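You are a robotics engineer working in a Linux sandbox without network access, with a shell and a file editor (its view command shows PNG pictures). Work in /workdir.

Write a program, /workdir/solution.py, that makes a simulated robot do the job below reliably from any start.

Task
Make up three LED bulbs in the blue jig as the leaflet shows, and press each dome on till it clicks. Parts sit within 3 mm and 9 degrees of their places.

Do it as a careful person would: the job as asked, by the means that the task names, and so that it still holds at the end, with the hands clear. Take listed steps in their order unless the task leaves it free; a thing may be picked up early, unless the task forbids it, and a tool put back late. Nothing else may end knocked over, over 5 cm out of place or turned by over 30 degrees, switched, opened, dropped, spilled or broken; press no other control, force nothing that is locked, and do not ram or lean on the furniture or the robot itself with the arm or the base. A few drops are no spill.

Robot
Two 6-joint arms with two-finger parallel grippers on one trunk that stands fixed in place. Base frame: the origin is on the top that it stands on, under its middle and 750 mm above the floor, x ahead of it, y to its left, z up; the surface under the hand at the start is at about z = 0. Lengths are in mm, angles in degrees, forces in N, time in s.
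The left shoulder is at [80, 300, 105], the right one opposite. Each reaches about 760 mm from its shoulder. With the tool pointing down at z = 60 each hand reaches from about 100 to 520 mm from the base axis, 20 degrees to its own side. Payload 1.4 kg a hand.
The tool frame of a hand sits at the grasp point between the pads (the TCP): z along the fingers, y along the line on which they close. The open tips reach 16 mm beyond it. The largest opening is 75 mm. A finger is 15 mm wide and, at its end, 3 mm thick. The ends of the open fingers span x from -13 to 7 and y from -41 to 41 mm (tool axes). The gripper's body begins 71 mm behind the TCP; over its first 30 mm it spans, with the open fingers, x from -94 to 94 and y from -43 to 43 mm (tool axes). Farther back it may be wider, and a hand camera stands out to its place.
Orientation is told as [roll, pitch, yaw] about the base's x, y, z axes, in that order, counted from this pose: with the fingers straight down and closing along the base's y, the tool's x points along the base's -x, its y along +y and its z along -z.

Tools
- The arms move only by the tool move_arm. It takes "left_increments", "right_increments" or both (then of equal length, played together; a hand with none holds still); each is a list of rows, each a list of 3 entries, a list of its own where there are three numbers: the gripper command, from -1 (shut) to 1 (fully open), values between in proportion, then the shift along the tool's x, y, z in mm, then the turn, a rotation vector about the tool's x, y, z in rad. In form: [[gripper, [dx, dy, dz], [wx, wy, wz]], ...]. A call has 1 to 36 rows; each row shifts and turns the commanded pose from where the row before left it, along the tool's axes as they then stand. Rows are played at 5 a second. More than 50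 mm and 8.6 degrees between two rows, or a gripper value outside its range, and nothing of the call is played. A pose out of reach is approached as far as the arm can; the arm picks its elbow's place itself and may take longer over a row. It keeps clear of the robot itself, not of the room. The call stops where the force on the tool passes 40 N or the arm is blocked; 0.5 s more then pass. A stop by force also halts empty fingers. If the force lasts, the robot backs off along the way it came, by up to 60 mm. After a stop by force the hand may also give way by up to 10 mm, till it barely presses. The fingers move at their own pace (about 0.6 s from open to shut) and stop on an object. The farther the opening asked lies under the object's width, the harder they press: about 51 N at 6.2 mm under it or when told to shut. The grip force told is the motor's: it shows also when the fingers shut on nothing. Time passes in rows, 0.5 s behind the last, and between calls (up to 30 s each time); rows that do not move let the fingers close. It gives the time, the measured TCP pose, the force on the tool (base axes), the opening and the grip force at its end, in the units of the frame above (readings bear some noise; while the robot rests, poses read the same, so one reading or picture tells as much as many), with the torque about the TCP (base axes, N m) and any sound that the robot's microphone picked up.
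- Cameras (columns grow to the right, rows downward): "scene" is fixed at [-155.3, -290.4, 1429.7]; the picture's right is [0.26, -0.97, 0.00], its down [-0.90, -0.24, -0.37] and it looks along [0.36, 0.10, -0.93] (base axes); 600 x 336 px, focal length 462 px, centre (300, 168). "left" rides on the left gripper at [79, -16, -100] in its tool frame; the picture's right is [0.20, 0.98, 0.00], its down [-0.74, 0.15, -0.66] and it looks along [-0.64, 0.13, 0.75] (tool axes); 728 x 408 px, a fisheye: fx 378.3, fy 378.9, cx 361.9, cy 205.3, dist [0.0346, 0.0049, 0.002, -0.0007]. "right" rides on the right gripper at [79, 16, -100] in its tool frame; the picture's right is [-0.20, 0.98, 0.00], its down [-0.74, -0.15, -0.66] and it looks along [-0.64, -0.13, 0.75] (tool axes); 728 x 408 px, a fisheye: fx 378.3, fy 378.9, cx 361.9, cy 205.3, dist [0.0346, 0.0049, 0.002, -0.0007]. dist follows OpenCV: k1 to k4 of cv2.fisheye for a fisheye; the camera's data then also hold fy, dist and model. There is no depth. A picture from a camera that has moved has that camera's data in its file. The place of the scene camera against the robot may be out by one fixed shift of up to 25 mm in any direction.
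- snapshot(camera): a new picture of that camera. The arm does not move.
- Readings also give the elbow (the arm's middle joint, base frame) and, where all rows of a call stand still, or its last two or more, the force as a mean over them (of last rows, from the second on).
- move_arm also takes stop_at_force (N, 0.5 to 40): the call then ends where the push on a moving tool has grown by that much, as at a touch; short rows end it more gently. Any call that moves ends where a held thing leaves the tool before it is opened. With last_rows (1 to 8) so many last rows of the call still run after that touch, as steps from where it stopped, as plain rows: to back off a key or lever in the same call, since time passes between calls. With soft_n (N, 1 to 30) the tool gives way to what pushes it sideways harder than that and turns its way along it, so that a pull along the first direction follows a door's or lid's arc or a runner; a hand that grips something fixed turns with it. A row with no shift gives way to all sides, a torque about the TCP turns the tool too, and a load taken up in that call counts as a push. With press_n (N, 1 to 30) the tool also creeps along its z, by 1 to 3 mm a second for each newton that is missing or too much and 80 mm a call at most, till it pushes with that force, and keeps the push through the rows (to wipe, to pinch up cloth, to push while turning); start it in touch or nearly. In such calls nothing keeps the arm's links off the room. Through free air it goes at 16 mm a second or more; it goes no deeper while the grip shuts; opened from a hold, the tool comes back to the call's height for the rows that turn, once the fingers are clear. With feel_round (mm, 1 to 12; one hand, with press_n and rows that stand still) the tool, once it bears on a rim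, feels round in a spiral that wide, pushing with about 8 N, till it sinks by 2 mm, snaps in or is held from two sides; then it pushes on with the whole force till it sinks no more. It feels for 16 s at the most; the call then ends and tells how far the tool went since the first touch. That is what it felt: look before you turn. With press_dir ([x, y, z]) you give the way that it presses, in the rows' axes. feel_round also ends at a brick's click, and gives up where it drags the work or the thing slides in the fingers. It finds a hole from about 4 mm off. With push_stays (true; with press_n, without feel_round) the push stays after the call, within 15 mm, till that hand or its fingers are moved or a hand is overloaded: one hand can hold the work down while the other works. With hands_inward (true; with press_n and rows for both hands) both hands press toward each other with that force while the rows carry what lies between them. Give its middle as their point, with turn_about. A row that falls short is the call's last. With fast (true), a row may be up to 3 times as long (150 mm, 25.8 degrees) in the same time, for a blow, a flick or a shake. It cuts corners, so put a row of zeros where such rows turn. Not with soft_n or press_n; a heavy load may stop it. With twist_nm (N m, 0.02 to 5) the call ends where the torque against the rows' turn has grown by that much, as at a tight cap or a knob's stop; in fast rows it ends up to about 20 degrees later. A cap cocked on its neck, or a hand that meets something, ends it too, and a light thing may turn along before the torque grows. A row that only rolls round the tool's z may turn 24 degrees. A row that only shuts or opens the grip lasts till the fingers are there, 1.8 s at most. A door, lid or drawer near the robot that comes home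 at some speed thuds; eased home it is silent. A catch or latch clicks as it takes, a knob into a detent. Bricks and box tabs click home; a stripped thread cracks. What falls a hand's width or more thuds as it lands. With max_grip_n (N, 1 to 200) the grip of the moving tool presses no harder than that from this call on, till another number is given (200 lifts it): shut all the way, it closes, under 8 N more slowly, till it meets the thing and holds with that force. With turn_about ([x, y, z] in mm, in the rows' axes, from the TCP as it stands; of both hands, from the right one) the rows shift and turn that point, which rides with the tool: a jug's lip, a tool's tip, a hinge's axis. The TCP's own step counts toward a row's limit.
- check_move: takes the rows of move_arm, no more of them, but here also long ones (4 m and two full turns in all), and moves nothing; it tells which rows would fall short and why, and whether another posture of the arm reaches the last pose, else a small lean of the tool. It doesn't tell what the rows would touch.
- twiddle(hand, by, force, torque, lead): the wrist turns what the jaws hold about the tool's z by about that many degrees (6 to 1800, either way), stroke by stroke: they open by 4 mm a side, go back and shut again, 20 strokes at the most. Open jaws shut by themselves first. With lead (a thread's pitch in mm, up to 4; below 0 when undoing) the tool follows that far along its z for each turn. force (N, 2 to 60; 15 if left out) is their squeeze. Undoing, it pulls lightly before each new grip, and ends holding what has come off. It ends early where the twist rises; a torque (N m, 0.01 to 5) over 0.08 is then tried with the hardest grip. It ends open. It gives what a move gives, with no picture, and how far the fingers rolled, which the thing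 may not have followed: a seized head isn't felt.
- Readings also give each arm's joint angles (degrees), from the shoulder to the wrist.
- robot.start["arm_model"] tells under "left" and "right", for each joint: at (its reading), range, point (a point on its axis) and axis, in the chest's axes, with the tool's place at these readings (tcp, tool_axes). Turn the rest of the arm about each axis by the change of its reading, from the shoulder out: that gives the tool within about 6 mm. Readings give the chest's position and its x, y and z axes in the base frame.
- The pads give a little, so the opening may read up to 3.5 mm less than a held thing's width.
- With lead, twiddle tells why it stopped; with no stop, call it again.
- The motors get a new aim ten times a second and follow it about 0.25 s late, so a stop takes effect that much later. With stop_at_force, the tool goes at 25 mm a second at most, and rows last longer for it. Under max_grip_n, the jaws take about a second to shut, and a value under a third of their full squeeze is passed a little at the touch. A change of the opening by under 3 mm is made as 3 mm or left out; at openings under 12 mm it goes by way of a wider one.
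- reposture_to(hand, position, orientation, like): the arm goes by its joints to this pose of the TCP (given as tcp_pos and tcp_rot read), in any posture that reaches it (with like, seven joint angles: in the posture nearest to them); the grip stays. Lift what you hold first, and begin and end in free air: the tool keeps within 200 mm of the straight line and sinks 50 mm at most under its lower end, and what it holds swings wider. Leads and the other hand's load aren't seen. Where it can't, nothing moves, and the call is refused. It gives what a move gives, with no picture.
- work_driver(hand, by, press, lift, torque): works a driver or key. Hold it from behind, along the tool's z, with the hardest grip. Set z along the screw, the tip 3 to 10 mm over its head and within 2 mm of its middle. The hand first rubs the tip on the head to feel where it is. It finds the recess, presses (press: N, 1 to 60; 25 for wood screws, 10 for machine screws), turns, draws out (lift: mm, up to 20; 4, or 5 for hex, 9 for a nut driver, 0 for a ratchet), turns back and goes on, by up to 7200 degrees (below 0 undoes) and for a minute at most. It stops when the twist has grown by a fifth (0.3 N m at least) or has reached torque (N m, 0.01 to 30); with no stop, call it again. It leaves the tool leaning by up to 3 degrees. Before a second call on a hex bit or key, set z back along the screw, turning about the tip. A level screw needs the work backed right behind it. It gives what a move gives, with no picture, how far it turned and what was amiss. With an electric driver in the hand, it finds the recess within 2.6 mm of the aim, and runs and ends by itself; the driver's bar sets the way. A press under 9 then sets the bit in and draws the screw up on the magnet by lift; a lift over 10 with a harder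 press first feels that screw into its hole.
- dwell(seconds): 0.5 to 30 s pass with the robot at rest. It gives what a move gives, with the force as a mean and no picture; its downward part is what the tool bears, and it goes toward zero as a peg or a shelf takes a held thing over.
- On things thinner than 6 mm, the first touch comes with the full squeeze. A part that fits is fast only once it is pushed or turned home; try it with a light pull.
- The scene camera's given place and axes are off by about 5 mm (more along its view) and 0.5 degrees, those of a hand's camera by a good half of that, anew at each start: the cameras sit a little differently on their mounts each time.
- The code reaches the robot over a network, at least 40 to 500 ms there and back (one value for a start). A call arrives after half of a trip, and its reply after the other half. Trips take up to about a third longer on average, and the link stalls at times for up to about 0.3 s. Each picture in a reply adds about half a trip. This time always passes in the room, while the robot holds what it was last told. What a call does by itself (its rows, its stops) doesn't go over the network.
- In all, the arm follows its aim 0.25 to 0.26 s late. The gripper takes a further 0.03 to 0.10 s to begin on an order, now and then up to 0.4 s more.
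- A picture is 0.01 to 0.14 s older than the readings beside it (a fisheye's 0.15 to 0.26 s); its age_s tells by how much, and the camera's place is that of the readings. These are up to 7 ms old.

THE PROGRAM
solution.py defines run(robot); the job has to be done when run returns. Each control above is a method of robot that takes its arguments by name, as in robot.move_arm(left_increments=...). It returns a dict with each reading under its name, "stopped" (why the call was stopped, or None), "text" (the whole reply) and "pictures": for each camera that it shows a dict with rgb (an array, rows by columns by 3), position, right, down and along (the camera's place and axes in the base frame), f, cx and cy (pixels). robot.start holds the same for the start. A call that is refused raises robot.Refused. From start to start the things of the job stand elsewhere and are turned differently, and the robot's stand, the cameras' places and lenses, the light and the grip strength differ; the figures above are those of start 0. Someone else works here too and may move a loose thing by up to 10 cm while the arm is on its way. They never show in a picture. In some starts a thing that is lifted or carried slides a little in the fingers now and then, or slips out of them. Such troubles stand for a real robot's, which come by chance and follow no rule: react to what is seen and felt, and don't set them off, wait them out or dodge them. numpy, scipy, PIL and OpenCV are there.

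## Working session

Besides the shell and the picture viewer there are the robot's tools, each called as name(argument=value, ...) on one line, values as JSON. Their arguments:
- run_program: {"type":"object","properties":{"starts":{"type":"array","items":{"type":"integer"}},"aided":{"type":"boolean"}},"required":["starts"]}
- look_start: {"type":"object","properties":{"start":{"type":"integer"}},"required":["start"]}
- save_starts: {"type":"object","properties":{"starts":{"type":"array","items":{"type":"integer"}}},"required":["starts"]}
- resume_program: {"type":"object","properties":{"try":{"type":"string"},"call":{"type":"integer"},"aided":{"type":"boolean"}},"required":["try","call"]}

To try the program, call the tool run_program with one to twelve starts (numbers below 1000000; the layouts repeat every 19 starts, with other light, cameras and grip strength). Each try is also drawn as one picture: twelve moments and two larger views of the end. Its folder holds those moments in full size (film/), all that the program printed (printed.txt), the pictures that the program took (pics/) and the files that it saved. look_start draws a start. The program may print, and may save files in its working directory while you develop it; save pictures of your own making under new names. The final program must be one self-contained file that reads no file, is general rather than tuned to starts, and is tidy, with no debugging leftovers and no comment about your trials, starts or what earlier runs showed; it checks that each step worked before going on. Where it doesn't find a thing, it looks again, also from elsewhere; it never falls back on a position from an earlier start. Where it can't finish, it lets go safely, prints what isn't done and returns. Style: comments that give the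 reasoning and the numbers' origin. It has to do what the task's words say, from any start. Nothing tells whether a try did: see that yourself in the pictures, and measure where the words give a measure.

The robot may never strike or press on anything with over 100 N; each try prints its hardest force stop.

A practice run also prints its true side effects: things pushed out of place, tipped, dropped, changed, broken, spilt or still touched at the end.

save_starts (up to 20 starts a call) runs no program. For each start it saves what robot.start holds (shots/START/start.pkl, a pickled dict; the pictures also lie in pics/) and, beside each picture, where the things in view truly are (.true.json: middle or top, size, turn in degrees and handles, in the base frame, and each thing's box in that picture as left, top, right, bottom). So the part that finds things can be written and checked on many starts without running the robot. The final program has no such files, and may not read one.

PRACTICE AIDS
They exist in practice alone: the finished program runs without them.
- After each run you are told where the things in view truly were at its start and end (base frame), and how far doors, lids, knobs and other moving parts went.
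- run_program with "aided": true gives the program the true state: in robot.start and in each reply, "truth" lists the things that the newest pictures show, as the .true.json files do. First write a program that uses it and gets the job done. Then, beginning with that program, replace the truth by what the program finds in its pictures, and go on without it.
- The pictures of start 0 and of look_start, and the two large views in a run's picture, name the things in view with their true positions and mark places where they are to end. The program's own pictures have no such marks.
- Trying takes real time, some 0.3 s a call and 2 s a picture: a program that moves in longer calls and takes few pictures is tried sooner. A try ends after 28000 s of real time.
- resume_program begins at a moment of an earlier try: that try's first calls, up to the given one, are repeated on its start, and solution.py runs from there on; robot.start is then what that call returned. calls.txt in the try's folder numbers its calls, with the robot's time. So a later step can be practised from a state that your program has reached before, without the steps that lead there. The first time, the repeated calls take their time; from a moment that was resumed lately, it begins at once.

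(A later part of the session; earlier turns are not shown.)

```bash
cd /workdir; cat src/c_calibrate.py src/d_shapes.py
```

```text
# -------------------------------------------------------- self-calibration
# The readings are off by some degrees at each joint. The board's grain is a plane of known height, so the
# right calibration is the one that makes all pictures of it agree. Merged into one map, the grain then tells
# where the camera is for every later picture.

GRAIN_STEP = 0.8  # mm per pixel of the top views, about what the cameras resolve from 250 mm
PATCH = 16        # half the side of a patch of grain, in those pixels
READING_NOISE = np.array([0.35] * 3 + [0.08] * 3)  # mm and degrees that no calibration explains


class Grain:
    """Fine contrast of the wood as seen from straight above, how well each spot is seen, and the corner in pixels."""

    def __init__(self, detail, weight, corner):
        self.detail, self.weight, self.corner = detail, weight, corner
        self.whole = cv2.blur((weight > 0).astype(np.float32), (2 * PATCH + 1,) * 2) > 0.95

    def places(self, pixels):
        xy = GRAIN_STEP * (self.corner + np.asarray(pixels, float).reshape(-1, 2))
        return np.c_[xy, np.full(len(xy), BOARD_TOP)]


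def grain_of(view):
    size = 704
    ahead = view.eye + 170 * level(bearing(view.T[:3, 2]))
    corner = np.round(ahead[:2] / GRAIN_STEP).astype(int) - size // 2
    coarse = np.arange(1.5, size, 4)
    grid = np.stack(np.broadcast_arrays(GRAIN_STEP * (corner[0] + coarse[None]), GRAIN_STEP * (corner[1] + coarse[:, None]), BOARD_TOP), -1)
    uv = cv2.resize(view.project(grid).astype(np.float32), (size, size))
    distance = cv2.resize(np.linalg.norm(grid - view.eye, axis=-1).astype(np.float32), (size, size))
    footprint = distance ** 2 / float(view.eye[2] - BOARD_TOP) / float(view.focal[0])  # mm of board per pixel
    wood = cv2.erode((wood_mask(view.rgb) & (view.hand_mask() == 0)).astype(np.uint8), np.ones((7, 7), np.uint8))
    mask = ((sample(wood, uv) > 0) & (footprint < 2.2) & view.inside(uv)).astype(np.float32)
    mask[:4] = mask[-4:] = mask[:, :4] = mask[:, -4:] = 0
    light = np.log(sample(cv2.GaussianBlur(view.rgb.astype(np.float32).mean(-1), (0, 0), 0.5), uv) + 5)
    # Shadows move with the arms; only the fine detail belongs to the wood.
    detail = (light - cv2.GaussianBlur(light * mask, (0, 0), 6) / (cv2.GaussianBlur(mask, (0, 0), 6) + 1e-3)) * mask
    return Grain(cv2.GaussianBlur(np.clip(detail, -0.14, 0.14), (0, 0), 0.8), mask / (0.5 + footprint) ** 3, corner)


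def merged_grain(views):
    grains = [grain_of(view) for view in views]
    corner = np.min([g.corner for g in grains], 0)
    width, height = np.max([g.corner + len(g.detail) for g in grains], 0) - corner
    detail, weight = np.zeros((2, height, width), np.float32)
    for g in grains:
        x, y = g.corner - corner
        area = np.s_[y:y + len(g.detail), x:x + len(g.detail)]
        detail[area] += g.detail * g.weight
        weight[area] += g.weight
    return Grain(detail / (weight + 1e-6), weight, corner)


def spot_matches(grains):
    """Like-looking spots in pairs of top views that may be tens of millimetres out."""
    sift, found = cv2.SIFT_create(nfeatures=900, contrastThreshold=0.01, edgeThreshold=14), []
    for g in grains:
        picture = np.clip(128 + 900 * g.detail, 0, 255).astype(np.uint8)
        spots = {k.pt: k.size for k in sift.detect(picture, cv2.erode((g.weight > 0).astype(np.uint8), np.ones((9, 9), np.uint8)))}
        spots, words = sift.compute(picture, [cv2.KeyPoint(x, y, max(size, 4.0), 0) for (x, y), size in spots.items()])
        found.append((g.places([k.pt for k in spots]), unit(np.sqrt(words))) if len(spots) > 9 else None)
    for i, j in zip(*np.triu_indices(len(grains), 1)):
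        if found[i] is None or found[j] is None:
            continue
        (a, words_a), (b, words_b) = found[i], found[j]
        unlike = 2 - 2 * words_a @ words_b.T + 9 * (np.linalg.norm(a[:, None] - b, axis=-1) > 100)
        order = np.argsort(unlike, 1)[:, :2]
        best, second = np.take_along_axis(unlike, order, 1).T
        keep = (best < 0.65 * second) & (best < 1)
        a, b = a[keep], b[order[keep, 0]]
        if len(a) >= 8:
            _, agree = cv2.estimateAffine2D(a[:, :2].copy(), b[:, :2].copy(), ransacReprojThreshold=3.0)
            if agree is not None and agree.sum() >= 8:
                agree = agree.ravel() > 0
                yield i, j, a[agree], b[agree], np.tile(np.eye(2), (agree.sum(), 1, 1))


def patch_spots(grain, count):
    spots = cv2.goodFeaturesToTrack(grain.detail, count, 0.02, 18, mask=grain.whole.astype(np.uint8), blockSize=15)
    return [] if spots is None else spots[:, 0].astype(int)


def patch_matches(grain, spots, other, reach):
    """Patches found again within `reach` pixels: both places, and a matrix that scales their misfit to its noise."""
    here, there, trust, edge = [], [], [], PATCH + reach
    for x, y in spots:
        u, v = (x, y) + grain.corner - other.corner
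        if min(x, y, u, v) < edge or u >= other.whole.shape[1] - edge or v >= len(other.whole) - edge or not other.whole[v, u]:
            continue
        score = cv2.matchTemplate(other.detail[v - edge:v + edge + 1, u - edge:u + edge + 1],
                                  grain.detail[y - PATCH:y + PATCH + 1, x - PATCH:x + PATCH + 1], cv2.TM_CCOEFF_NORMED)
        _, best, _, (m, n) = cv2.minMaxLoc(score)
        if best < 0.6 or min(m, n) == 0 or max(m, n) == 2 * reach:
            continue
        # The summit's curvature says how sure the match is: much less so along the grain than across it.
        s = score[n - 1:n + 2, m - 1:m + 2].astype(float)
        skew = (s[0, 2] + s[2, 0] - s[0, 0] - s[2, 2]) / 4
        curve = np.array([[2 * best - s[1, 0] - s[1, 2], skew], [skew, 2 * best - s[0, 1] - s[2, 1]]])
        if np.linalg.det(curve) > 1e-9:
            rest = np.linalg.solve(curve, [s[1, 2] - s[1, 0], s[2, 1] - s[0, 1]]) / 2
            if abs(rest).max() < 1.5:
                here.append([x, y])
                there.append(np.array([u + m, v + n]) - reach + rest)
                trust.append(5 * np.linalg.cholesky(curve / (1.05 - best)).T)
    return grain.places(here), other.places(there), np.reshape(trust, (-1, 2, 2))


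def ground_slopes(view, points):
    """How the places on the board that a view sees move when its camera is nudged."""
    arm = points - view.eye
    flatten = np.eye(3)[:2] - (arm[:, :2] / arm[:, 2:])[:, :, None] * EZ
    return np.concatenate([flatten, np.radians(np.cross(arm[:, None], flatten))], 2)


def normal_equations(misfit, slopes, trust, scale):
    """One Gauss-Newton step's terms with Cauchy weights, and the misfits in units of their noise."""
    r, J = np.einsum("nij,nj->ni", trust, misfit[:, :2]), trust @ slopes
    size = np.linalg.norm(r, axis=1)
    weighted = J / (scale ** 2 + size ** 2)[:, None, None]
    return np.einsum("nia,nib->ab", weighted, J), np.einsum("nia,ni->a", weighted, r), size


def adjust(views, calibrations, matches, scales):
    """Fits the calibrations and each view's nudge to the matches; returns how many good matches each view has."""
    matches = [(i, j, views[i].project(a), views[j].project(b), trust) for i, j, a, b, trust in matches if len(a) >= 3]
    count, size = len(views), len(Calibration.SPREAD)
    prior = np.r_[np.tile(READING_NOISE, count), np.tile(Calibration.SPREAD, 2)] ** -2.0
    for scale in scales:
        H, g, good = np.zeros((6 * count, 6 * count)), np.zeros(6 * count), np.zeros(count, int)
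        for i, j, uv_a, uv_b, trust in matches:
            a, b = views[i].on_plane(uv_a, BOARD_TOP), views[j].on_plane(uv_b, BOARD_TOP)
            # Slopes taken at the common place, or shrinking the whole scene would pass for a better fit.
            slopes = np.concatenate([ground_slopes(views[i], (a + b) / 2), -ground_slopes(views[j], (a + b) / 2)], 2)
            pair_H, pair_g, misfit = normal_equations(a - b, slopes, trust, scale)
            both = np.r_[6 * i:6 * i + 6, 6 * j:6 * j + 6]
            H[np.ix_(both, both)] += pair_H
            g[both] += pair_g
            good[[i, j]] += np.sum(misfit < 1.5)
        chain = np.eye(6 * count, len(prior))
        for h, calibration in enumerate(calibrations):
            values = calibration.values
            for k in range(size):
                calibration.set(values + 0.01 * np.eye(size)[k])
                for i, view in enumerate(views):
                    if view.calibration is calibration:
                        moved = nudged(calibration.tool(view.q) @ calibration.mount, view.nudge)
                        chain[6 * i:6 * i + 6, 6 * count + size * h + k] = nudge_from(view.T, moved) / 0.01
            calibration.set(values)
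        x = np.concatenate([view.nudge for view in views] + [c.values - c.EXPECTED for c in calibrations])
        x -= np.linalg.solve(chain.T @ H @ chain + np.diag(prior), chain.T @ g + prior * x)
        for calibration, values in zip(calibrations, x[6 * count:].reshape(2, -1)):
            calibration.set(values + calibration.EXPECTED)
        for view, nudge in zip(views, x[:6 * count].reshape(-1, 6)):
            view.nudge = nudge
            view.place()
    return good


def calibrate(views, calibrations):
    """Calibrates both arms on these pictures; returns how many good matches each picture has."""
    good = adjust(views, calibrations, spot_matches([grain_of(view) for view in views]), (20, 10, 5, 3, 2))
    for reach in (8, 4):
        grains = [grain_of(view) for view in views]
        spots = [patch_spots(grain, 90) for grain in grains]
        good = adjust(views, calibrations, [(i, j, *patch_matches(grains[i], spots[i], grains[j], reach))
                                            for i, j in zip(*np.triu_indices(len(views), 1))], (4, 2, 1))
    return good


def localise(view, board_grain):
    """Nudges a new view till its grain lies on the map; without enough grain it stays where the readings put it."""
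    prior = (3 * READING_NOISE) ** -2.0
    for reach in (8, 3):
        grain = grain_of(view)
        here, there, trust = patch_matches(grain, patch_spots(grain, 150), board_grain, reach)
        if len(here) < 8:
            return
        uv = view.project(here)
        for scale in (8, 4, 2, 1):
            H, g, _ = normal_equations(view.on_plane(uv, BOARD_TOP) - there, ground_slopes(view, there), trust, scale)
            view.nudge = view.nudge - np.linalg.solve(H + np.diag(prior), g + prior * view.nudge)
            view.place()

# ------------------------------------------------------------------ shapes

class Shape:
    """A turned part. Its outline runs from the axis at the bottom round the outside to the axis at the top."""

    CELL = 0.25  # mm per cell of the table of distances
    MARGIN = 80  # mm round the part that the table covers

    def __init__(self, name, outline, rings, walls, ball=None):
        """`rings` are the corners that show as edges, `walls` the sides that show in silhouette, `ball` (height, radius)."""
        self.name, self.outline, self.rings, self.walls, self.ball = name, np.array(outline, float), rings, walls, ball
        self.radius, self.height = self.outline.max(0)
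        if ball:
            self.radius, self.height = ball[1], sum(ball)
        cells = np.zeros((int((self.height + 2 * self.MARGIN) / self.CELL), int((self.radius + self.MARGIN) / self.CELL)), np.uint8)
        cv2.fillPoly(cells, [np.round((self.outline + [0, self.MARGIN]) / self.CELL).astype(np.int32)], 1)
        if ball:
            cv2.circle(cells, (0, round((ball[0] + self.MARGIN) / self.CELL)), round(ball[1] / self.CELL), 1, -1)
            cells[:round(self.MARGIN / self.CELL)] = 0
        self.table = self.CELL * (ndimage.distance_transform_edt(1 - cells) - ndimage.distance_transform_edt(cells))
        corners = [*self.outline[1:-1], *((self.outline[1:-2] + self.outline[2:-1]) / 2)]
        if ball:
            corners += [(ball[1] * np.cos(a), ball[0] + ball[1] * np.sin(a)) for a in (0, 0.5, 1, 1.5)]
        self.skin = np.array([r * level(a) + z * EZ for r, z in corners for a in range(0, 360, 30)])

    def distance(self, local):
        """Signed distance to the surface, and at least MARGIN where it is more."""
        row = np.clip((local[..., 2] + self.MARGIN) / self.CELL + 0.5, 0, self.table.shape[0] - 1)
        column = np.minimum(np.hypot(local[..., 0], local[..., 1]) / self.CELL + 0.5, self.table.shape[1] - 1)
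        return self.table[row.astype(int), column.astype(int)]

    def hides(self, points, eye):
        """Which points the part hides from the eye (both in its own frame)."""
        rays = unit(eye - points)
        nearest = np.sum(([0, 0, self.height / 2] - points) * rays, -1)
        half = np.hypot(self.radius, self.height / 2)
        along = np.maximum(nearest[:, None] + np.arange(-half, half, 1.5), 1.0)
        return (self.distance(points[:, None] + along[..., None] * rays[:, None]) < -0.45).any(1)

    def contour(self, eye, spacing):
        """Points and tangents of the edges that the eye sees (in the part's frame), about `spacing` mm apart."""
        points, tangents = [], []

        def circle(centre, radius, R=np.eye(3)):
            a = np.linspace(0, 2 * np.pi, max(int(2 * np.pi * radius / spacing), 12), endpoint=False)
            points.append(centre + radius * np.c_[np.cos(a), np.sin(a), 0 * a] @ R.T)
            tangents.append(np.c_[-np.sin(a), np.cos(a), 0 * a] @ R.T)

        for r, z in self.outline[self.rings]:
            circle(z * EZ, r)
        for k in self.walls:
            (r0, z0), (r1, z1) = self.outline[k:k + 2]
            cos = (r0 + (r1 - r0) / (z1 - z0) * (eye[2] - z0)) / (np.hypot(eye[0], eye[1]) + 1e-9)
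            for side in (1, -1) if abs(cos) < 1 else ():
                out = level(bearing(eye) + side * np.degrees(np.arccos(cos)))
                a, b = r0 * out + z0 * EZ, r1 * out + z1 * EZ
                points.append(np.linspace(a, b, int(np.linalg.norm(b - a) / spacing) + 3)[1:-1])
                tangents.append(np.tile(unit(b - a), (len(points[-1]), 1)))
        if self.ball:
            sight = eye - self.ball[0] * EZ
            sine = min(self.ball[1] / np.linalg.norm(sight), 0.99)
            circle(self.ball[0] * EZ + sight * sine ** 2, self.ball[1] * np.sqrt(1 - sine ** 2), between(EZ, unit(sight)))
        points, tangents = np.vstack(points), np.vstack(tangents)
        seen = ~self.hides(points, eye) & (self.distance(points) < 0.6)
        return points[seen], tangents[seen]


# Outlines as (radius, height) in mm, measured from close pictures of the parts.
HOUSING = Shape("housing", [(0, 0), (11, 0), (11, 24), (13.6, 24), (27.7, 56), (27.7, 66), (26.5, 66), (26, 60.5), (23.4, 60.6),
                            (22.5, 53), (18.6, 53), (16.2, 39.5), (0, 39)], [1, 3, 5, 6, 8, 9, 10, 11], [1, 3, 4])
DRIVER = Shape("driver board", [(0, 0), (15.6, 0), (15.6, 1.2), (4.8, 1.6), (4.8, 27.3), (0, 27.3)], [2, 4], [3])
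PLATE = Shape("lamp plate", [(0, 0), (22, 0), (22, 1.4), (8.9, 1.8), (9, 11.7), (5.5, 11.9), (5.5, 0.5), (0, 0.5)], [2, 4, 5], [3])
DOME = Shape("dome", [(0, 0), (25, 0), (25, 3.8), (0, 3.8)], [1], [], ball=(18.2, 28.4))
HOLDER = Shape("holder", [(0, 0), (21.8, 0), (21.9, 7.5), (16.4, 8.3), (16.4, 26), (14, 26), (11.4, 24.5), (11.5, 8), (0, 8)],
               [1, 2, 3, 4, 6], [1, 3])
CUP = Shape("cup", [(0, 0), (19, 0), (19, 25), (14, 25), (14, 0.5), (0, 0.5)], [2, 3], [1])
PEDESTAL = Shape("pedestal", [(0, 0), (13, 0), (13, 8), (0, 8)], [2], [1])
PARTS = (HOUSING, DRIVER, PLATE, DOME)  # in the leaflet's order


class Thing:
    """A shape at a pose; once it has been found, also how surely, and the views that show it there."""

    def __init__(self, shape, T):
        self.shape, self.T, self.sure, self.views = shape, T, 0.0, []

    @property
    def axis(self):
        return self.T[:3, 2]

    @property
    def tilt(self):
        return angle(self.axis, EZ)

    @property
    def middle(self):
        return self.at(self.shape.height / 2)

    def at(self, height):
        return self.T[:3, 3] + height * self.axis

    def distance(self, points):
        return self.shape.distance(apply(inverse(self.T), points))

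    def hides(self, points, eye):
        back = inverse(self.T)
        return self.shape.hides(apply(back, points), apply(back, eye))

    def contour(self, view, pixels_apart=4.0):
        spacing = pixels_apart * np.linalg.norm(self.middle - view.eye) / view.focal[0]
        points, tangents = self.shape.contour(apply(inverse(self.T), view.eye), spacing)
        return apply(self.T, points), tangents @ self.T[:3, :3].T


# ------------------------------------------------------------ edge fitting

class Trace:
    """A thing's edges as one picture should show them."""

    def __init__(self, thing, view, others):
        points, tangents = thing.contour(view)
        uv = view.project(points)
        seen = view.inside(uv) & (sample(view.hand_mask(), uv) == 0)
        for other in others:
            if np.any(seen) and angle(other.middle - view.eye, thing.middle - view.eye) < 45:
                seen[seen] = ~other.hides(points[seen], view.eye)
        self.view, self.share, self.points, self.uv = view, np.mean(seen) if len(seen) else 0.0, points[seen], uv[seen]
        along = unit(view.project(self.points + 0.1 * tangents[seen]) - self.uv)
        self.across = np.c_[-along[:, 1], along[:, 0]]
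        # How many pixels each edge moves across itself when the thing is nudged.
        shift = np.stack([np.sum((view.project(self.points + 0.1 * e) - self.uv) * self.across, 1) / 0.1 for e in np.eye(3)], 1)
        self.slopes = np.c_[shift, np.radians(np.cross(self.points - thing.middle, shift))]

    def strength(self, offsets):
        """Contrast of like-running edges at these pixel offsets across each edge, from 0 (none) toward 1."""
        steep = sample(self.view.steepness(), self.uv[:, None] + offsets[..., None] * self.across[:, None])
        x, y = self.across.T
        contrast = np.sqrt(np.maximum(steep[..., 0] * (x * x - y * y)[:, None] + steep[..., 1] * (2 * x * y)[:, None], 0))
        return contrast / (contrast + 0.05 * (40 + steep[:, steep.shape[1] // 2, 2:]))

    def edges(self, reach):
        """Offset of the likeliest edge within `reach` pixels of each point, and its strength."""
        offsets = np.arange(-np.ceil(reach) - 1, np.ceil(reach) + 2)
        s = self.strength(offsets[None])
        peaks = np.where((s[:, 1:-1] >= s[:, :-2]) & (s[:, 1:-1] > s[:, 2:]), s[:, 1:-1], 0)
        k, n = np.argmax(peaks ** 2 * np.exp(-(offsets[1:-1] / reach) ** 2), 1), np.arange(len(s))
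        a, b, c = (s[n, k + i] / (1 - s[n, k + i]) for i in range(3))
        return offsets[k + 1] + np.clip((a - c) / (2 * np.minimum(a - 2 * b + c, -1e-9)), -0.5, 0.5), peaks[n, k]


def traces(thing, views, others):
    found = [Trace(thing, view, others) for view in views if view.shows(thing.middle, -40)]
    return [trace for trace in found if len(trace.uv) >= 8]


def move_thing(thing, by):
    thing.T = shifted(turned(thing.T, rotation(np.radians(by[3:])), thing.middle), by[:3])


def fit(thing, views, freedom, others=(), reaches=(6, 4, 3, 2, 1.5), axes=np.eye(3)):
    """Moves a thing onto its edges in these views. `freedom` is how far it may be off along (mm) and about (degrees) the axes."""
    both = np.kron(np.eye(2), axes)
    prior, moved = both @ np.diag(np.maximum(freedom, 1e-3) ** -2.0) @ both.T, np.zeros(6)
    for reach in reaches:
        found = traces(thing, views, others)
        if not found:
            return
        offsets, strength = np.hstack([trace.edges(reach) for trace in found])
        J, step = np.vstack([trace.slopes for trace in found]), np.zeros(6)
        for _ in range(4):
            weighted = J.T * strength ** 2 / ((reach / 3) ** 2 + (offsets - J @ step) ** 2)
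            step = np.linalg.solve(weighted @ J + prior, weighted @ offsets - prior @ moved)
        move_thing(thing, step)
        moved += step


def support(thing, views, others=()):
    """For each view that shows enough of the thing: the share of its edges that the picture bears out."""
    shares = []
    for trace in traces(thing, views, others):
        if trace.share > 0.4:
            offsets, strength = trace.edges(2)
            shares.append(np.mean(np.clip((strength - 0.25) / 0.25, 0, 1) * (abs(offsets) < 1.2)))
    return shares
```

```bash
cd /workdir; cat src/e_find.py src/f_arm.py
```

```text
# ------------------------------------------------------------------- search

def grid(xs, ys, z=0.0):
    return np.stack(np.broadcast_arrays(np.asarray(xs, float)[:, None], np.asarray(ys, float)[None], z), -1).reshape(-1, 3)


def vote(views, colour, points):
    """For each point, the share of the near views of it in which it has that colour."""
    yes, count = np.zeros((2, len(points)))
    for view in views:
        uv = view.project(points)
        seen = view.inside(uv) & (np.linalg.norm(points - view.eye, axis=-1) < 400) & (sample(view.hand_mask(), uv) == 0)
        if seen.any():
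            yes += seen * sample(view.mask(colour), uv)
            count += seen
    return yes / np.maximum(count, 1)


def nearest_views(views, thing, count=6):
    def remoteness(view):
        return np.linalg.norm(view.eye - thing.middle) + 150 * sample(view.hand_mask(), view.project(thing.middle))

    return sorted((view for view in views if view.shows(thing.middle, 0) and remoteness(view) < 450), key=remoteness)[:count]


def scan(shape, R, views, origins):
    """How well the pictures bear out the edges of a shape, turned by R, at each of these neighbouring origins."""
    thing = Thing(shape, pose(R, origins.mean(0)))
    total, weight = np.zeros(len(origins)), np.full(len(origins), 0.2)
    for view in nearest_views(views, thing, 4):
        points, tangents = thing.contour(view, 9.0)
        if len(points) < 8:
            continue
        along = view.project(points + 0.1 * tangents) - view.project(points)
        layer = np.round(np.arctan2(along[:, 0], -along[:, 1]) / (np.pi / 8)).astype(int) % 8
        uv = view.project(points + (origins - thing.T[:3, 3])[:, None])
        seen = view.inside(uv)
        u, v = np.moveaxis((uv + 0.5).astype(int) * seen[..., None], -1, 0)
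        seen &= view.hand_mask()[v, u] == 0
        total += np.mean(view.edge_map()[layer, v, u] * seen, 1) / 255
        weight += seen.mean(1)
    return total / weight


def guesses(shape, R, views, origins):
    """The best of these origins in each square of 48 mm, as (score, thing)."""
    squares, found = origins[:, 0] // 48 * 1000 + origins[:, 1] // 48, []
    for square in np.unique(squares):
        members = origins[squares == square]
        scores = scan(shape, R, views, members)
        found.append((scores.max(), Thing(shape, pose(R, members[scores.argmax()]))))
    return found


def best_apart(scored, count):
    """The best things that differ from each other in place or lean."""
    kept = []
    for score, thing in sorted(scored, key=lambda pair: -pair[0]):
        if len(kept) < count and score > 0.25 and not any(
                np.linalg.norm(thing.middle - other.middle) < 14 and angle(thing.axis, other.axis) < 25 for other in kept):
            kept.append(thing)
    return kept


# ------------------------------------------------------------ the workplace

def box_distance(points, middle, half):
    d = abs(points - middle) - half
    return np.linalg.norm(np.maximum(d, 0), axis=-1) + np.minimum(d.max(-1), 0)


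class Bench:
    """The board and what is fixed to it. Measures are in the jig's frame: x away from the robot, y to the left."""

    JIG_TOP, JIG_HALF, HOLDER_PITCH = 32.0, np.array([37.5, 140.0]), 95.0
    BOARD_MIDDLE, BOARD_HALF = np.array([45.0, 0.0]), np.array([155.0, 440.0])

    def __init__(self, holders):
        left, middle, right = (holder.T[:3, 3] * [1, 1, 0] for holder in holders)
        self.T = pose(turn(EZ, bearing(left - right) - 90), (left + middle + right) / 3)
        self.holders = holders
        self.cups = [Thing(CUP, self.T @ pose(p=[-10, y, BOARD_TOP])) for y in (215, 290, 365)]
        self.pedestals = [Thing(PEDESTAL, self.T @ pose(p=[-10, y, BOARD_TOP])) for y in (-210, -285, -360)]
        self.fixtures = self.holders + self.cups + self.pedestals

    def off_board(self, points):
        """How far points lie outside the board's outline; below zero inside."""
        return box_distance(apply(inverse(self.T), points)[..., :2], self.BOARD_MIDDLE, self.BOARD_HALF)

    def ground(self, points):
        """Height of what a thing would stand on at these places."""
        z = np.where(self.off_board(points) < 0, BOARD_TOP, 0.0)
        z[box_distance(apply(inverse(self.T), points)[..., :2], 0, self.JIG_HALF) < 0] = self.JIG_TOP
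        for pedestal in self.pedestals:
            z[np.linalg.norm(points[..., :2] - pedestal.T[:2, 3], axis=-1) < PEDESTAL.radius] = BOARD_TOP + PEDESTAL.height
        return z

    def distance(self, points):
        """Distance to the table, the board and the jig's block."""
        local = apply(inverse(self.T), points)
        board = box_distance(local, [*self.BOARD_MIDDLE, 0], [*self.BOARD_HALF, BOARD_TOP])
        return np.minimum(np.minimum(board, box_distance(local, 0, [*self.JIG_HALF, self.JIG_TOP])), points[..., 2])

    def bounds(self, points):
        """Distance to where the hands must not go: the leaflet behind the board, and the wall beyond its left end."""
        x, y, z = np.moveaxis(apply(inverse(self.T), points), -1, 0)
        # The leaflet (420 wide, up to 50 off the middle) stands 10 mm behind the board and leans back by 27 degrees.
        leaflet = np.maximum((208 - x) * np.cos(np.radians(25)) + z * np.sin(np.radians(25)), abs(y) - 270)
        return np.minimum(leaflet, self.BOARD_HALF[1] + 170 - y)

    def places(self):
        """Where a loose part may be: the board and a hand's width round it, every 4 mm."""
        places = apply(self.T, grid(np.arange(-200, 260, 4), np.arange(-560, 560, 4)))
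        return places[self.bounds(places) > 5]


def find_bench(views):
    """The jig: three holders in a row, with blue between them. None if the views don't show that."""
    holders = best_apart(guesses(HOLDER, np.eye(3), views, grid(np.arange(150, 500, 4), np.arange(-420, 420, 4), Bench.JIG_TOP)), 9)
    for holder in holders:
        fit(holder, nearest_views(views, holder), [5, 5, 0, 0, 0, 0], reaches=(8, 6, 4, 3, 2, 1.5))
    for row in combinations(sorted(holders, key=lambda holder: -holder.T[1, 3]), 3):
        a, b, c = (holder.T[:3, 3] for holder in row)
        if (np.linalg.norm(a + c - 2 * b) < 5 and abs(np.linalg.norm(a - c) - 2 * Bench.HOLDER_PITCH) < 5
                and vote(views, blue_mask, np.array([a + b, b + c]) / 2).mean() > 0.2):
            return Bench(list(row))
    return None


# ---------------------------------------------------------- finding the parts

# Each part's colour, and a ring on it (radius, height) that shows this colour from most sides.
LOOKS = {HOUSING: (pale_mask, 18.0, 50.0), DRIVER: (green_mask, 13.0, 1.0), PLATE: (pale_mask, 12.0, 2.0), DOME: (pale_mask, 15.0, 20.0)}
# Degrees by which a part leans when it has fallen over, from the two corners of its outline that then touch.
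FALLEN = {HOUSING: 74.0, DRIVER: 113.0, PLATE: 139.0, DOME: 100.0}
BORNE_OUT = 0.5  # true parts get 0.6 to 0.9 of their edges borne out, chance patterns under 0.4


def lowest(shape, R):
    """How far below its origin a part reaches when turned by R."""
    depth = np.max(shape.outline[:, 0] * np.hypot(R[0, 2], R[1, 2]) - shape.outline[:, 1] * R[2, 2])
    return max(depth, shape.ball[1] - shape.ball[0] * R[2, 2]) if shape.ball and R[2, 2] < 0.5 else depth


def colour_share(shape, R, views, origins):
    colour, radius, height = LOOKS[shape]
    ring = np.array([radius * level(a) + height * EZ for a in range(0, 360, 90)]) @ R.T
    return vote(views, colour, (origins[:, None] + ring).reshape(-1, 3)).reshape(len(origins), -1).mean(1)


def belief(thing, views, others):
    """How well edges and colour bear out a thing, from 0 to 1; a single view counts for a little less."""
    shares = support(thing, views, others)
    coloured = colour_share(thing.shape, thing.T[:3, :3], views, thing.T[None, :3, 3])[0]
    # The housing's inner edges are white on white, so a third of them never show.
    return np.sum(shares) / (len(shares) + 0.15) * min(1.0, coloured / 0.4) * (1.3 if thing.shape is HOUSING else 1.0)


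def search(shape, views, bench, places, known, fallen=False):
    """Parts of this shape that stand, or else lie, at these places and aren't known yet; the surest first."""
    for thing in known:
        if thing.shape is not PEDESTAL:
            places = places[np.linalg.norm(places[:, :2] - thing.middle[:2], axis=1) > thing.shape.radius]
    turns = [turn(EZ, a) @ turn(EY, FALLEN[shape]) for a in range(0, 360, 15)] if fallen else [np.eye(3)]
    height = LOOKS[shape][2]
    places = places * [1, 1, 0] + (bench.ground(places) + lowest(shape, turns[0]) + height * turns[0][2, 2])[:, None] * EZ
    places = places[colour_share(shape, turns[0], views, places - height * turns[0][:, 2]) > (0.1 if fallen else 0.25)]
    scored = [pair for R in turns for pair in guesses(shape, R, views, places - height * R[:, 2])]
    found = []
    rated = [settle(thing, views, bench, known) for thing in best_apart(scored, 9)]
    for sure, thing in sorted(rated, key=lambda pair: -pair[0]):
        if sure > BORNE_OUT and not any(overlap(thing, other) for other in found + known):
            found.append(thing)
            thing.sure, thing.views = sure, list(views)
    return found


def settle(guess, views, bench, others):
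    """Fits a guess; one that overhangs the board's edge may have tipped over it, so that is tried too."""
    tries, p = [guess], guess.T[:3, 3]
    if guess.tilt < 45 and abs(bench.off_board(p)) < guess.shape.outline[1, 0]:
        outward = unit([bench.off_board(p + e) - bench.off_board(p - e) for e in np.eye(3)])
        for degrees in (14, 24, 34):
            R = turn(np.cross(EZ, outward), degrees)
            tries.append(Thing(guess.shape, pose(R, guess.middle - guess.shape.height / 2 * R[:, 2])))
            tries[-1].T[2, 3] = lowest(guess.shape, R)
    near = nearest_views(views, guess)
    for thing in tries:
        fit(thing, near, [5, 5, 3, 8, 8, 8], others, reaches=(10, 8, 6, 4, 3, 2, 2))
    return max(((belief(thing, near, others), thing) for thing in tries), key=lambda pair: pair[0])


def overlap(a, b):
    return min(b.distance(apply(a.T, a.shape.skin)).min(), a.distance(apply(b.T, b.shape.skin)).min()) < -2.5 or (
        a.shape in PARTS and b.shape in PARTS and np.linalg.norm(a.middle - b.middle) < 0.8 * min(a.shape.radius, b.shape.radius))


def pin_bearing(housing, views, others):
    """Degrees from the housing's own x to its two bayonet pins, and by how much that beats any other direction."""
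    angles = np.arange(0, 360, 3)
    pins = apply(housing.T, [11.7 * level(a) + 6.5 * EZ for a in angles])  # 2 mm studs on the cap
    ring = np.array([level(a)[:2] for a in range(0, 360, 30)])
    total = np.zeros(len(angles))
    for view in views:
        uv, distance = view.project(pins), np.linalg.norm(housing.at(0) - view.eye)
        seen = view.inside(uv, 8) & (sample(view.hand_mask(), uv) == 0) & (distance < 450)
        for thing in [housing] + others:
            if seen.any():
                seen[seen] = ~thing.hides(pins[seen], view.eye)
        if seen.sum() > 10:
            # A pin mirrors the ceiling and the cap mirrors the wood, so it differs in blueness as well as in brightness.
            tones = np.log(cv2.GaussianBlur(view.rgb.astype(np.float32), (0, 0), 0.8) + 20) @ np.float32([[0.33, 2], [0.34, 0], [0.33, -2]])
            unlike = sample(tones, uv)[:, None] - sample(tones, uv[:, None] + (1.2 + 2.4 * view.focal[0] / distance) * ring)
            # A spot differs from its surroundings on all sides; an edge does not.
            spot = np.minimum(np.linalg.norm(unlike[:, :6] + unlike[:, 6:], axis=-1).min(1) / 2, 1.5 * np.linalg.norm(unlike, axis=-1).min(1))
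            total += seen * (np.minimum(spot, 0.25) - np.median(spot[seen]))
    score = ndimage.gaussian_filter1d(total.reshape(2, -1).sum(0), 1.2, mode="wrap")
    best = angles[score.argmax()]
    return best, score.max() - score[abs(wrap(angles[:len(score)] - best, 180)) > 20].max()


# ------------------------------------------------------------------ motion
# The joints stick and then slip: the shoulder and the wrist by up to 0.9 degrees at once, the base and the elbow by
# far less. The shoulder moves the fingers almost straight up and down, so fine work is done with the wrist left
# stuck where it is.

FRICTION_LAG = np.array([0.2, 0.55, 0.48, 0.4, 0.35, 0.35])  # degrees by which a moving joint trails its command
GEAR_PLAY = np.array([0.15, 0.02, 0.03, 0.04, 0.04, 0.04])   # degrees by which a link trails its motor
STIFFNESS = np.array([80.0, 80, 80, 10, 10, 10])             # N m per rad, from pressing the shut fingers on the board
FULL_GAP = 75.0
PINCH = np.array([1.5, 0.0, 9.0])  # the spot on the pads that meets a part's axis (tool axes)


class Mishap(Exception):
    """A step did not go as planned; the job looks again and tries anew."""


class Arm:
    """Moves one arm in true coordinates: calibration, friction and gear play are allowed for here."""

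    def __init__(self, robot, hand):
        self.robot, self.hand = robot, hand
        self.calibration, self.correction = Calibration(hand, robot.start), pose()
        # A command has to lie `bias` off a joint's reading to leave it at ease, and `lag` further to move it.
        self.bias, self.lag, self.lead, self.play = np.zeros(6), FRICTION_LAG.copy(), np.zeros(6), np.zeros(6)
        self.q = self.aim = self.command = joints_for(hand, read_pose(robot.start, hand))
        self.opening, self.held, self.partner, self.clicked = FULL_GAP, None, None, False
        self.take(robot.start)

    def take(self, reply):
        q = joints_for(self.hand, read_pose(reply, self.hand))
        q = self.q if q is None else q
        self.play = np.clip(self.play - (q - self.q), -GEAR_PLAY, GEAR_PLAY)
        self.q, self.reply, self.gap = q, reply, reply[self.hand + "_finger_gap"]
        self.listen(reply)

    def listen(self, reply):
        self.clicked |= any(word in str(reply.get("heard", "")) for word in ("snap", "click"))

    def tool_at(self, q):
        return self.correction @ self.calibration.tool(q)

    @property
    def tool(self):
        return self.tool_at(self.q + self.play)

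    def slopes(self, q, point):
        """How a point that rides on the tool moves with each joint, in mm per degree."""
        return np.array([apply(self.tool_at(q + 0.01 * e), point) - apply(self.tool_at(q), point) for e in np.eye(6)]).T / 0.01

    def with_wrist(self, q, point, target):
        """Joint angles that bring a point on the tool to the target, with the wrist as in q."""
        for _ in range(4):
            step = np.linalg.solve(self.slopes(q, point)[:, :3], target - apply(self.tool_at(q), point))
            q = q + np.r_[np.clip(step, -8, 8), 0, 0, 0]
        if joint_room(q) < -1 or np.linalg.norm(target - apply(self.tool_at(q), point)) > 1:
            raise Mishap("out of reach")
        return q

    def joints(self, T):
        """Joint angles for a pose; if the wrist would come to its stops, the fingertips still get there."""
        q = self.calibration.joints(inverse(self.correction) @ T)
        if joint_room(q) >= 1:
            return q
        q = np.clip(self.aim if q is None else q, JOINT_RANGE[:, 0] + 1, JOINT_RANGE[:, 1] - 1)
        return self.with_wrist(q, PINCH, apply(T, PINCH))

    def send(self, commands, **options):
        """Plays commanded joint angles, one a row."""
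        rows, at = [], forward(self.hand, self.command)
        commands = np.clip(commands, JOINT_RANGE[:, 0], JOINT_RANGE[:, 1])
        for q in commands:
            goal = forward(self.hand, q)
            distance, degrees = apart(at, goal)
            parts = int(max(distance / 48, degrees / 8.3)) + 1
            for T in [blend(at, goal, k / parts) for k in range(1, parts + 1)]:
                step, at = inverse(at) @ T, T
                rows.append([2 * self.opening / FULL_GAP - 1, step[:3, 3].tolist(), rotvec(step[:3, :3]).tolist()])
        for first in range(0, len(rows), 36):
            try:
                self.take(self.robot.move_arm(**{self.hand + "_increments": rows[first:first + 36]}, **options))
                trouble = self.reply["stopped"] or next((key for key in self.reply if "out of reach" in key), None)
            except self.robot.Refused as refusal:
                trouble = str(refusal)
            if trouble:  # the robot then takes the measured pose for its command
                self.command, self.aim, self.lead, self.bias = self.q, self.q + self.play, np.zeros(6), np.zeros(6)
                raise Mishap(trouble)
        self.command = commands[-1]

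    def follow(self, path, touching=False):
        """Moves through joint angles, with each command led by what friction will hold it back."""
        commands, play, before = [], self.play, self.q
        low, high = np.minimum(self.lead, -self.lag), np.maximum(self.lead, self.lag)
        for q in path:
            self.lead = np.clip(self.lead + 6 * (q - self.aim), low, high)
            play, self.aim = np.clip(play - 3 * (q - self.aim), -GEAR_PLAY, GEAR_PLAY), q
            commands.append(q - play + self.bias + self.lead)
        self.send(commands + commands[-1:])
        if not touching:
            # A joint that has come a good way in free air shows how far it trails.
            sliding = np.sign(self.lead) * (abs(self.lead) >= self.lag) * (abs(self.q - before) > 1)
            surprise = np.clip(self.command - self.q - self.bias - sliding * self.lag, -0.5, 0.5) * abs(sliding)
            self.bias, self.lag = self.bias + 0.3 * surprise, self.lag + 0.05 * sliding * surprise
            self.aim, self.lead = self.q + self.play, np.clip(self.command - self.q - self.bias, -2.5 * self.lag, 2.5 * self.lag)
            LOG.append((self.hand, self.q - before, self.command - self.q, self.bias, self.lag, self.q))

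    def glide(self, goal, pace=6.0, touching=False):
        """By even turns of the joints to these angles, about `pace` mm a row."""
        distance, degrees = apart(self.tool_at(self.aim), self.tool_at(goal))
        self.follow(np.linspace(self.aim, goal, int(max(distance, 3 * degrees) / pace) + 2)[1:], touching)

    def go(self, T, pace=12.0):
        """Straight to T."""
        start = self.tool_at(self.aim)
        distance, degrees = apart(start, T)
        count = int(max(distance, 5 * degrees) / pace) + 1
        self.follow([self.joints(blend(start, T, k / count)) for k in range(1, count + 1)])

    def poise(self, T, point, target):
        """Sets the wrist as it has to be at T while a point on the tool goes to the target."""
        self.glide(self.with_wrist(self.joints(T), point, target))

    def inch(self, point, target, within, hover=0.0, tries=7):
        """Brings a point on the tool to the target, to `within` mm sideways and in height, with the wrist still.

        With `hover` it stays that much higher, so that the shoulder alone will bring it down on the target."""
        for _ in range(tries):
            here = self.q + self.play
            goal, slopes = self.with_wrist(here, point, target), self.slopes(here, point)
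            goal[1] += hover / slopes[2, 1]
            # Each joint is left alone as long as what it is there for is good enough: sideways, height, reach.
            off = abs(goal - here)[:3] * [np.linalg.norm(slopes[:, 0]), -slopes[2, 1], np.linalg.norm(slopes[:2, 2])]
            wrong = np.r_[off > [within[0], within[1], within[0]], False, False, False]
            note("    inch", (goal - here)[:3], off, self.lead[:3], self.bias[:3])
            if not wrong.any():
                break
            self.aim, self.lead = here, self.lead * np.where(wrong, 1, [0.5, 0.5, 0.5, 0, 0, 0])
            self.glide(np.where(wrong, goal, here), pace=4)
        self.lead[3:] = 0

    def push(self, point, target):
        """Aims a point on the tool at a target where something may be in the way; returns how far it stays short."""
        self.glide(self.with_wrist(self.aim, point, target), pace=3, touching=True)
        return apply(self.tool, point) - target

    def press(self, force, point):
        """Presses straight down at a point on the tool: each joint is led by what its share of the load bends it."""
        levers = -np.degrees(self.slopes(self.q, point)[2]) / 1000
        self.send(np.linspace(self.command, self.q + self.bias + np.degrees(force * levers / STIFFNESS), 4)[[1, 2, 3, 3]])
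        self.aim, self.lead = self.q + self.play, np.zeros(6)

    def swing(self, stations, pace=35.0):
        """Through these joint angles by even turns of all joints, starting and ending gently."""
        self.correction = pose()
        stations = np.array([self.aim] + list(stations))
        poses = [forward(self.hand, q) for q in stations]
        lengths = [max(apart(A, B)[0], 5 * apart(A, B)[1], 5 * abs(b - a).max(), 1e-3)
                   for A, B, a, b in zip(poses, poses[1:], stations, stations[1:])]
        along = np.r_[0, np.cumsum(lengths)]
        speeds = np.r_[0.3, 0.7, np.ones(int(along[-1] / pace)), 0.7, 0.3]
        self.follow(np.array([np.interp(np.cumsum(speeds) / speeds.sum() * along[-1], along, q) for q in stations.T]).T)

    def grip(self, opening, force=200.0):
        """Opens or shuts. Moving fingers shake loose a joint that is about to slip, so all are first put at ease."""
        self.send([self.q + self.bias])
        self.opening = opening
        self.send([self.command] * 2, max_grip_n=force)
        self.aim, self.lead = self.q + self.play, self.command - self.q - self.bias

    def look(self, board_grain=None):
        reply = self.robot.snapshot(camera=self.hand)
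        picture = reply["pictures"][self.hand]
        self.listen(reply)
        # The camera's given place is a second reading of the joints, with noise of its own.
        again = joints_for(self.hand, camera_pose(picture) @ inverse(self.calibration.given_mount))
        view = View(picture, self.calibration, (self.q if again is None else (self.q + again) / 2) + self.play, self.gap)
        if board_grain is not None:
            localise(view, board_grain)
            self.correction = view.T @ inverse(self.calibration.tool(self.q + self.play) @ self.calibration.mount)
        return view
```

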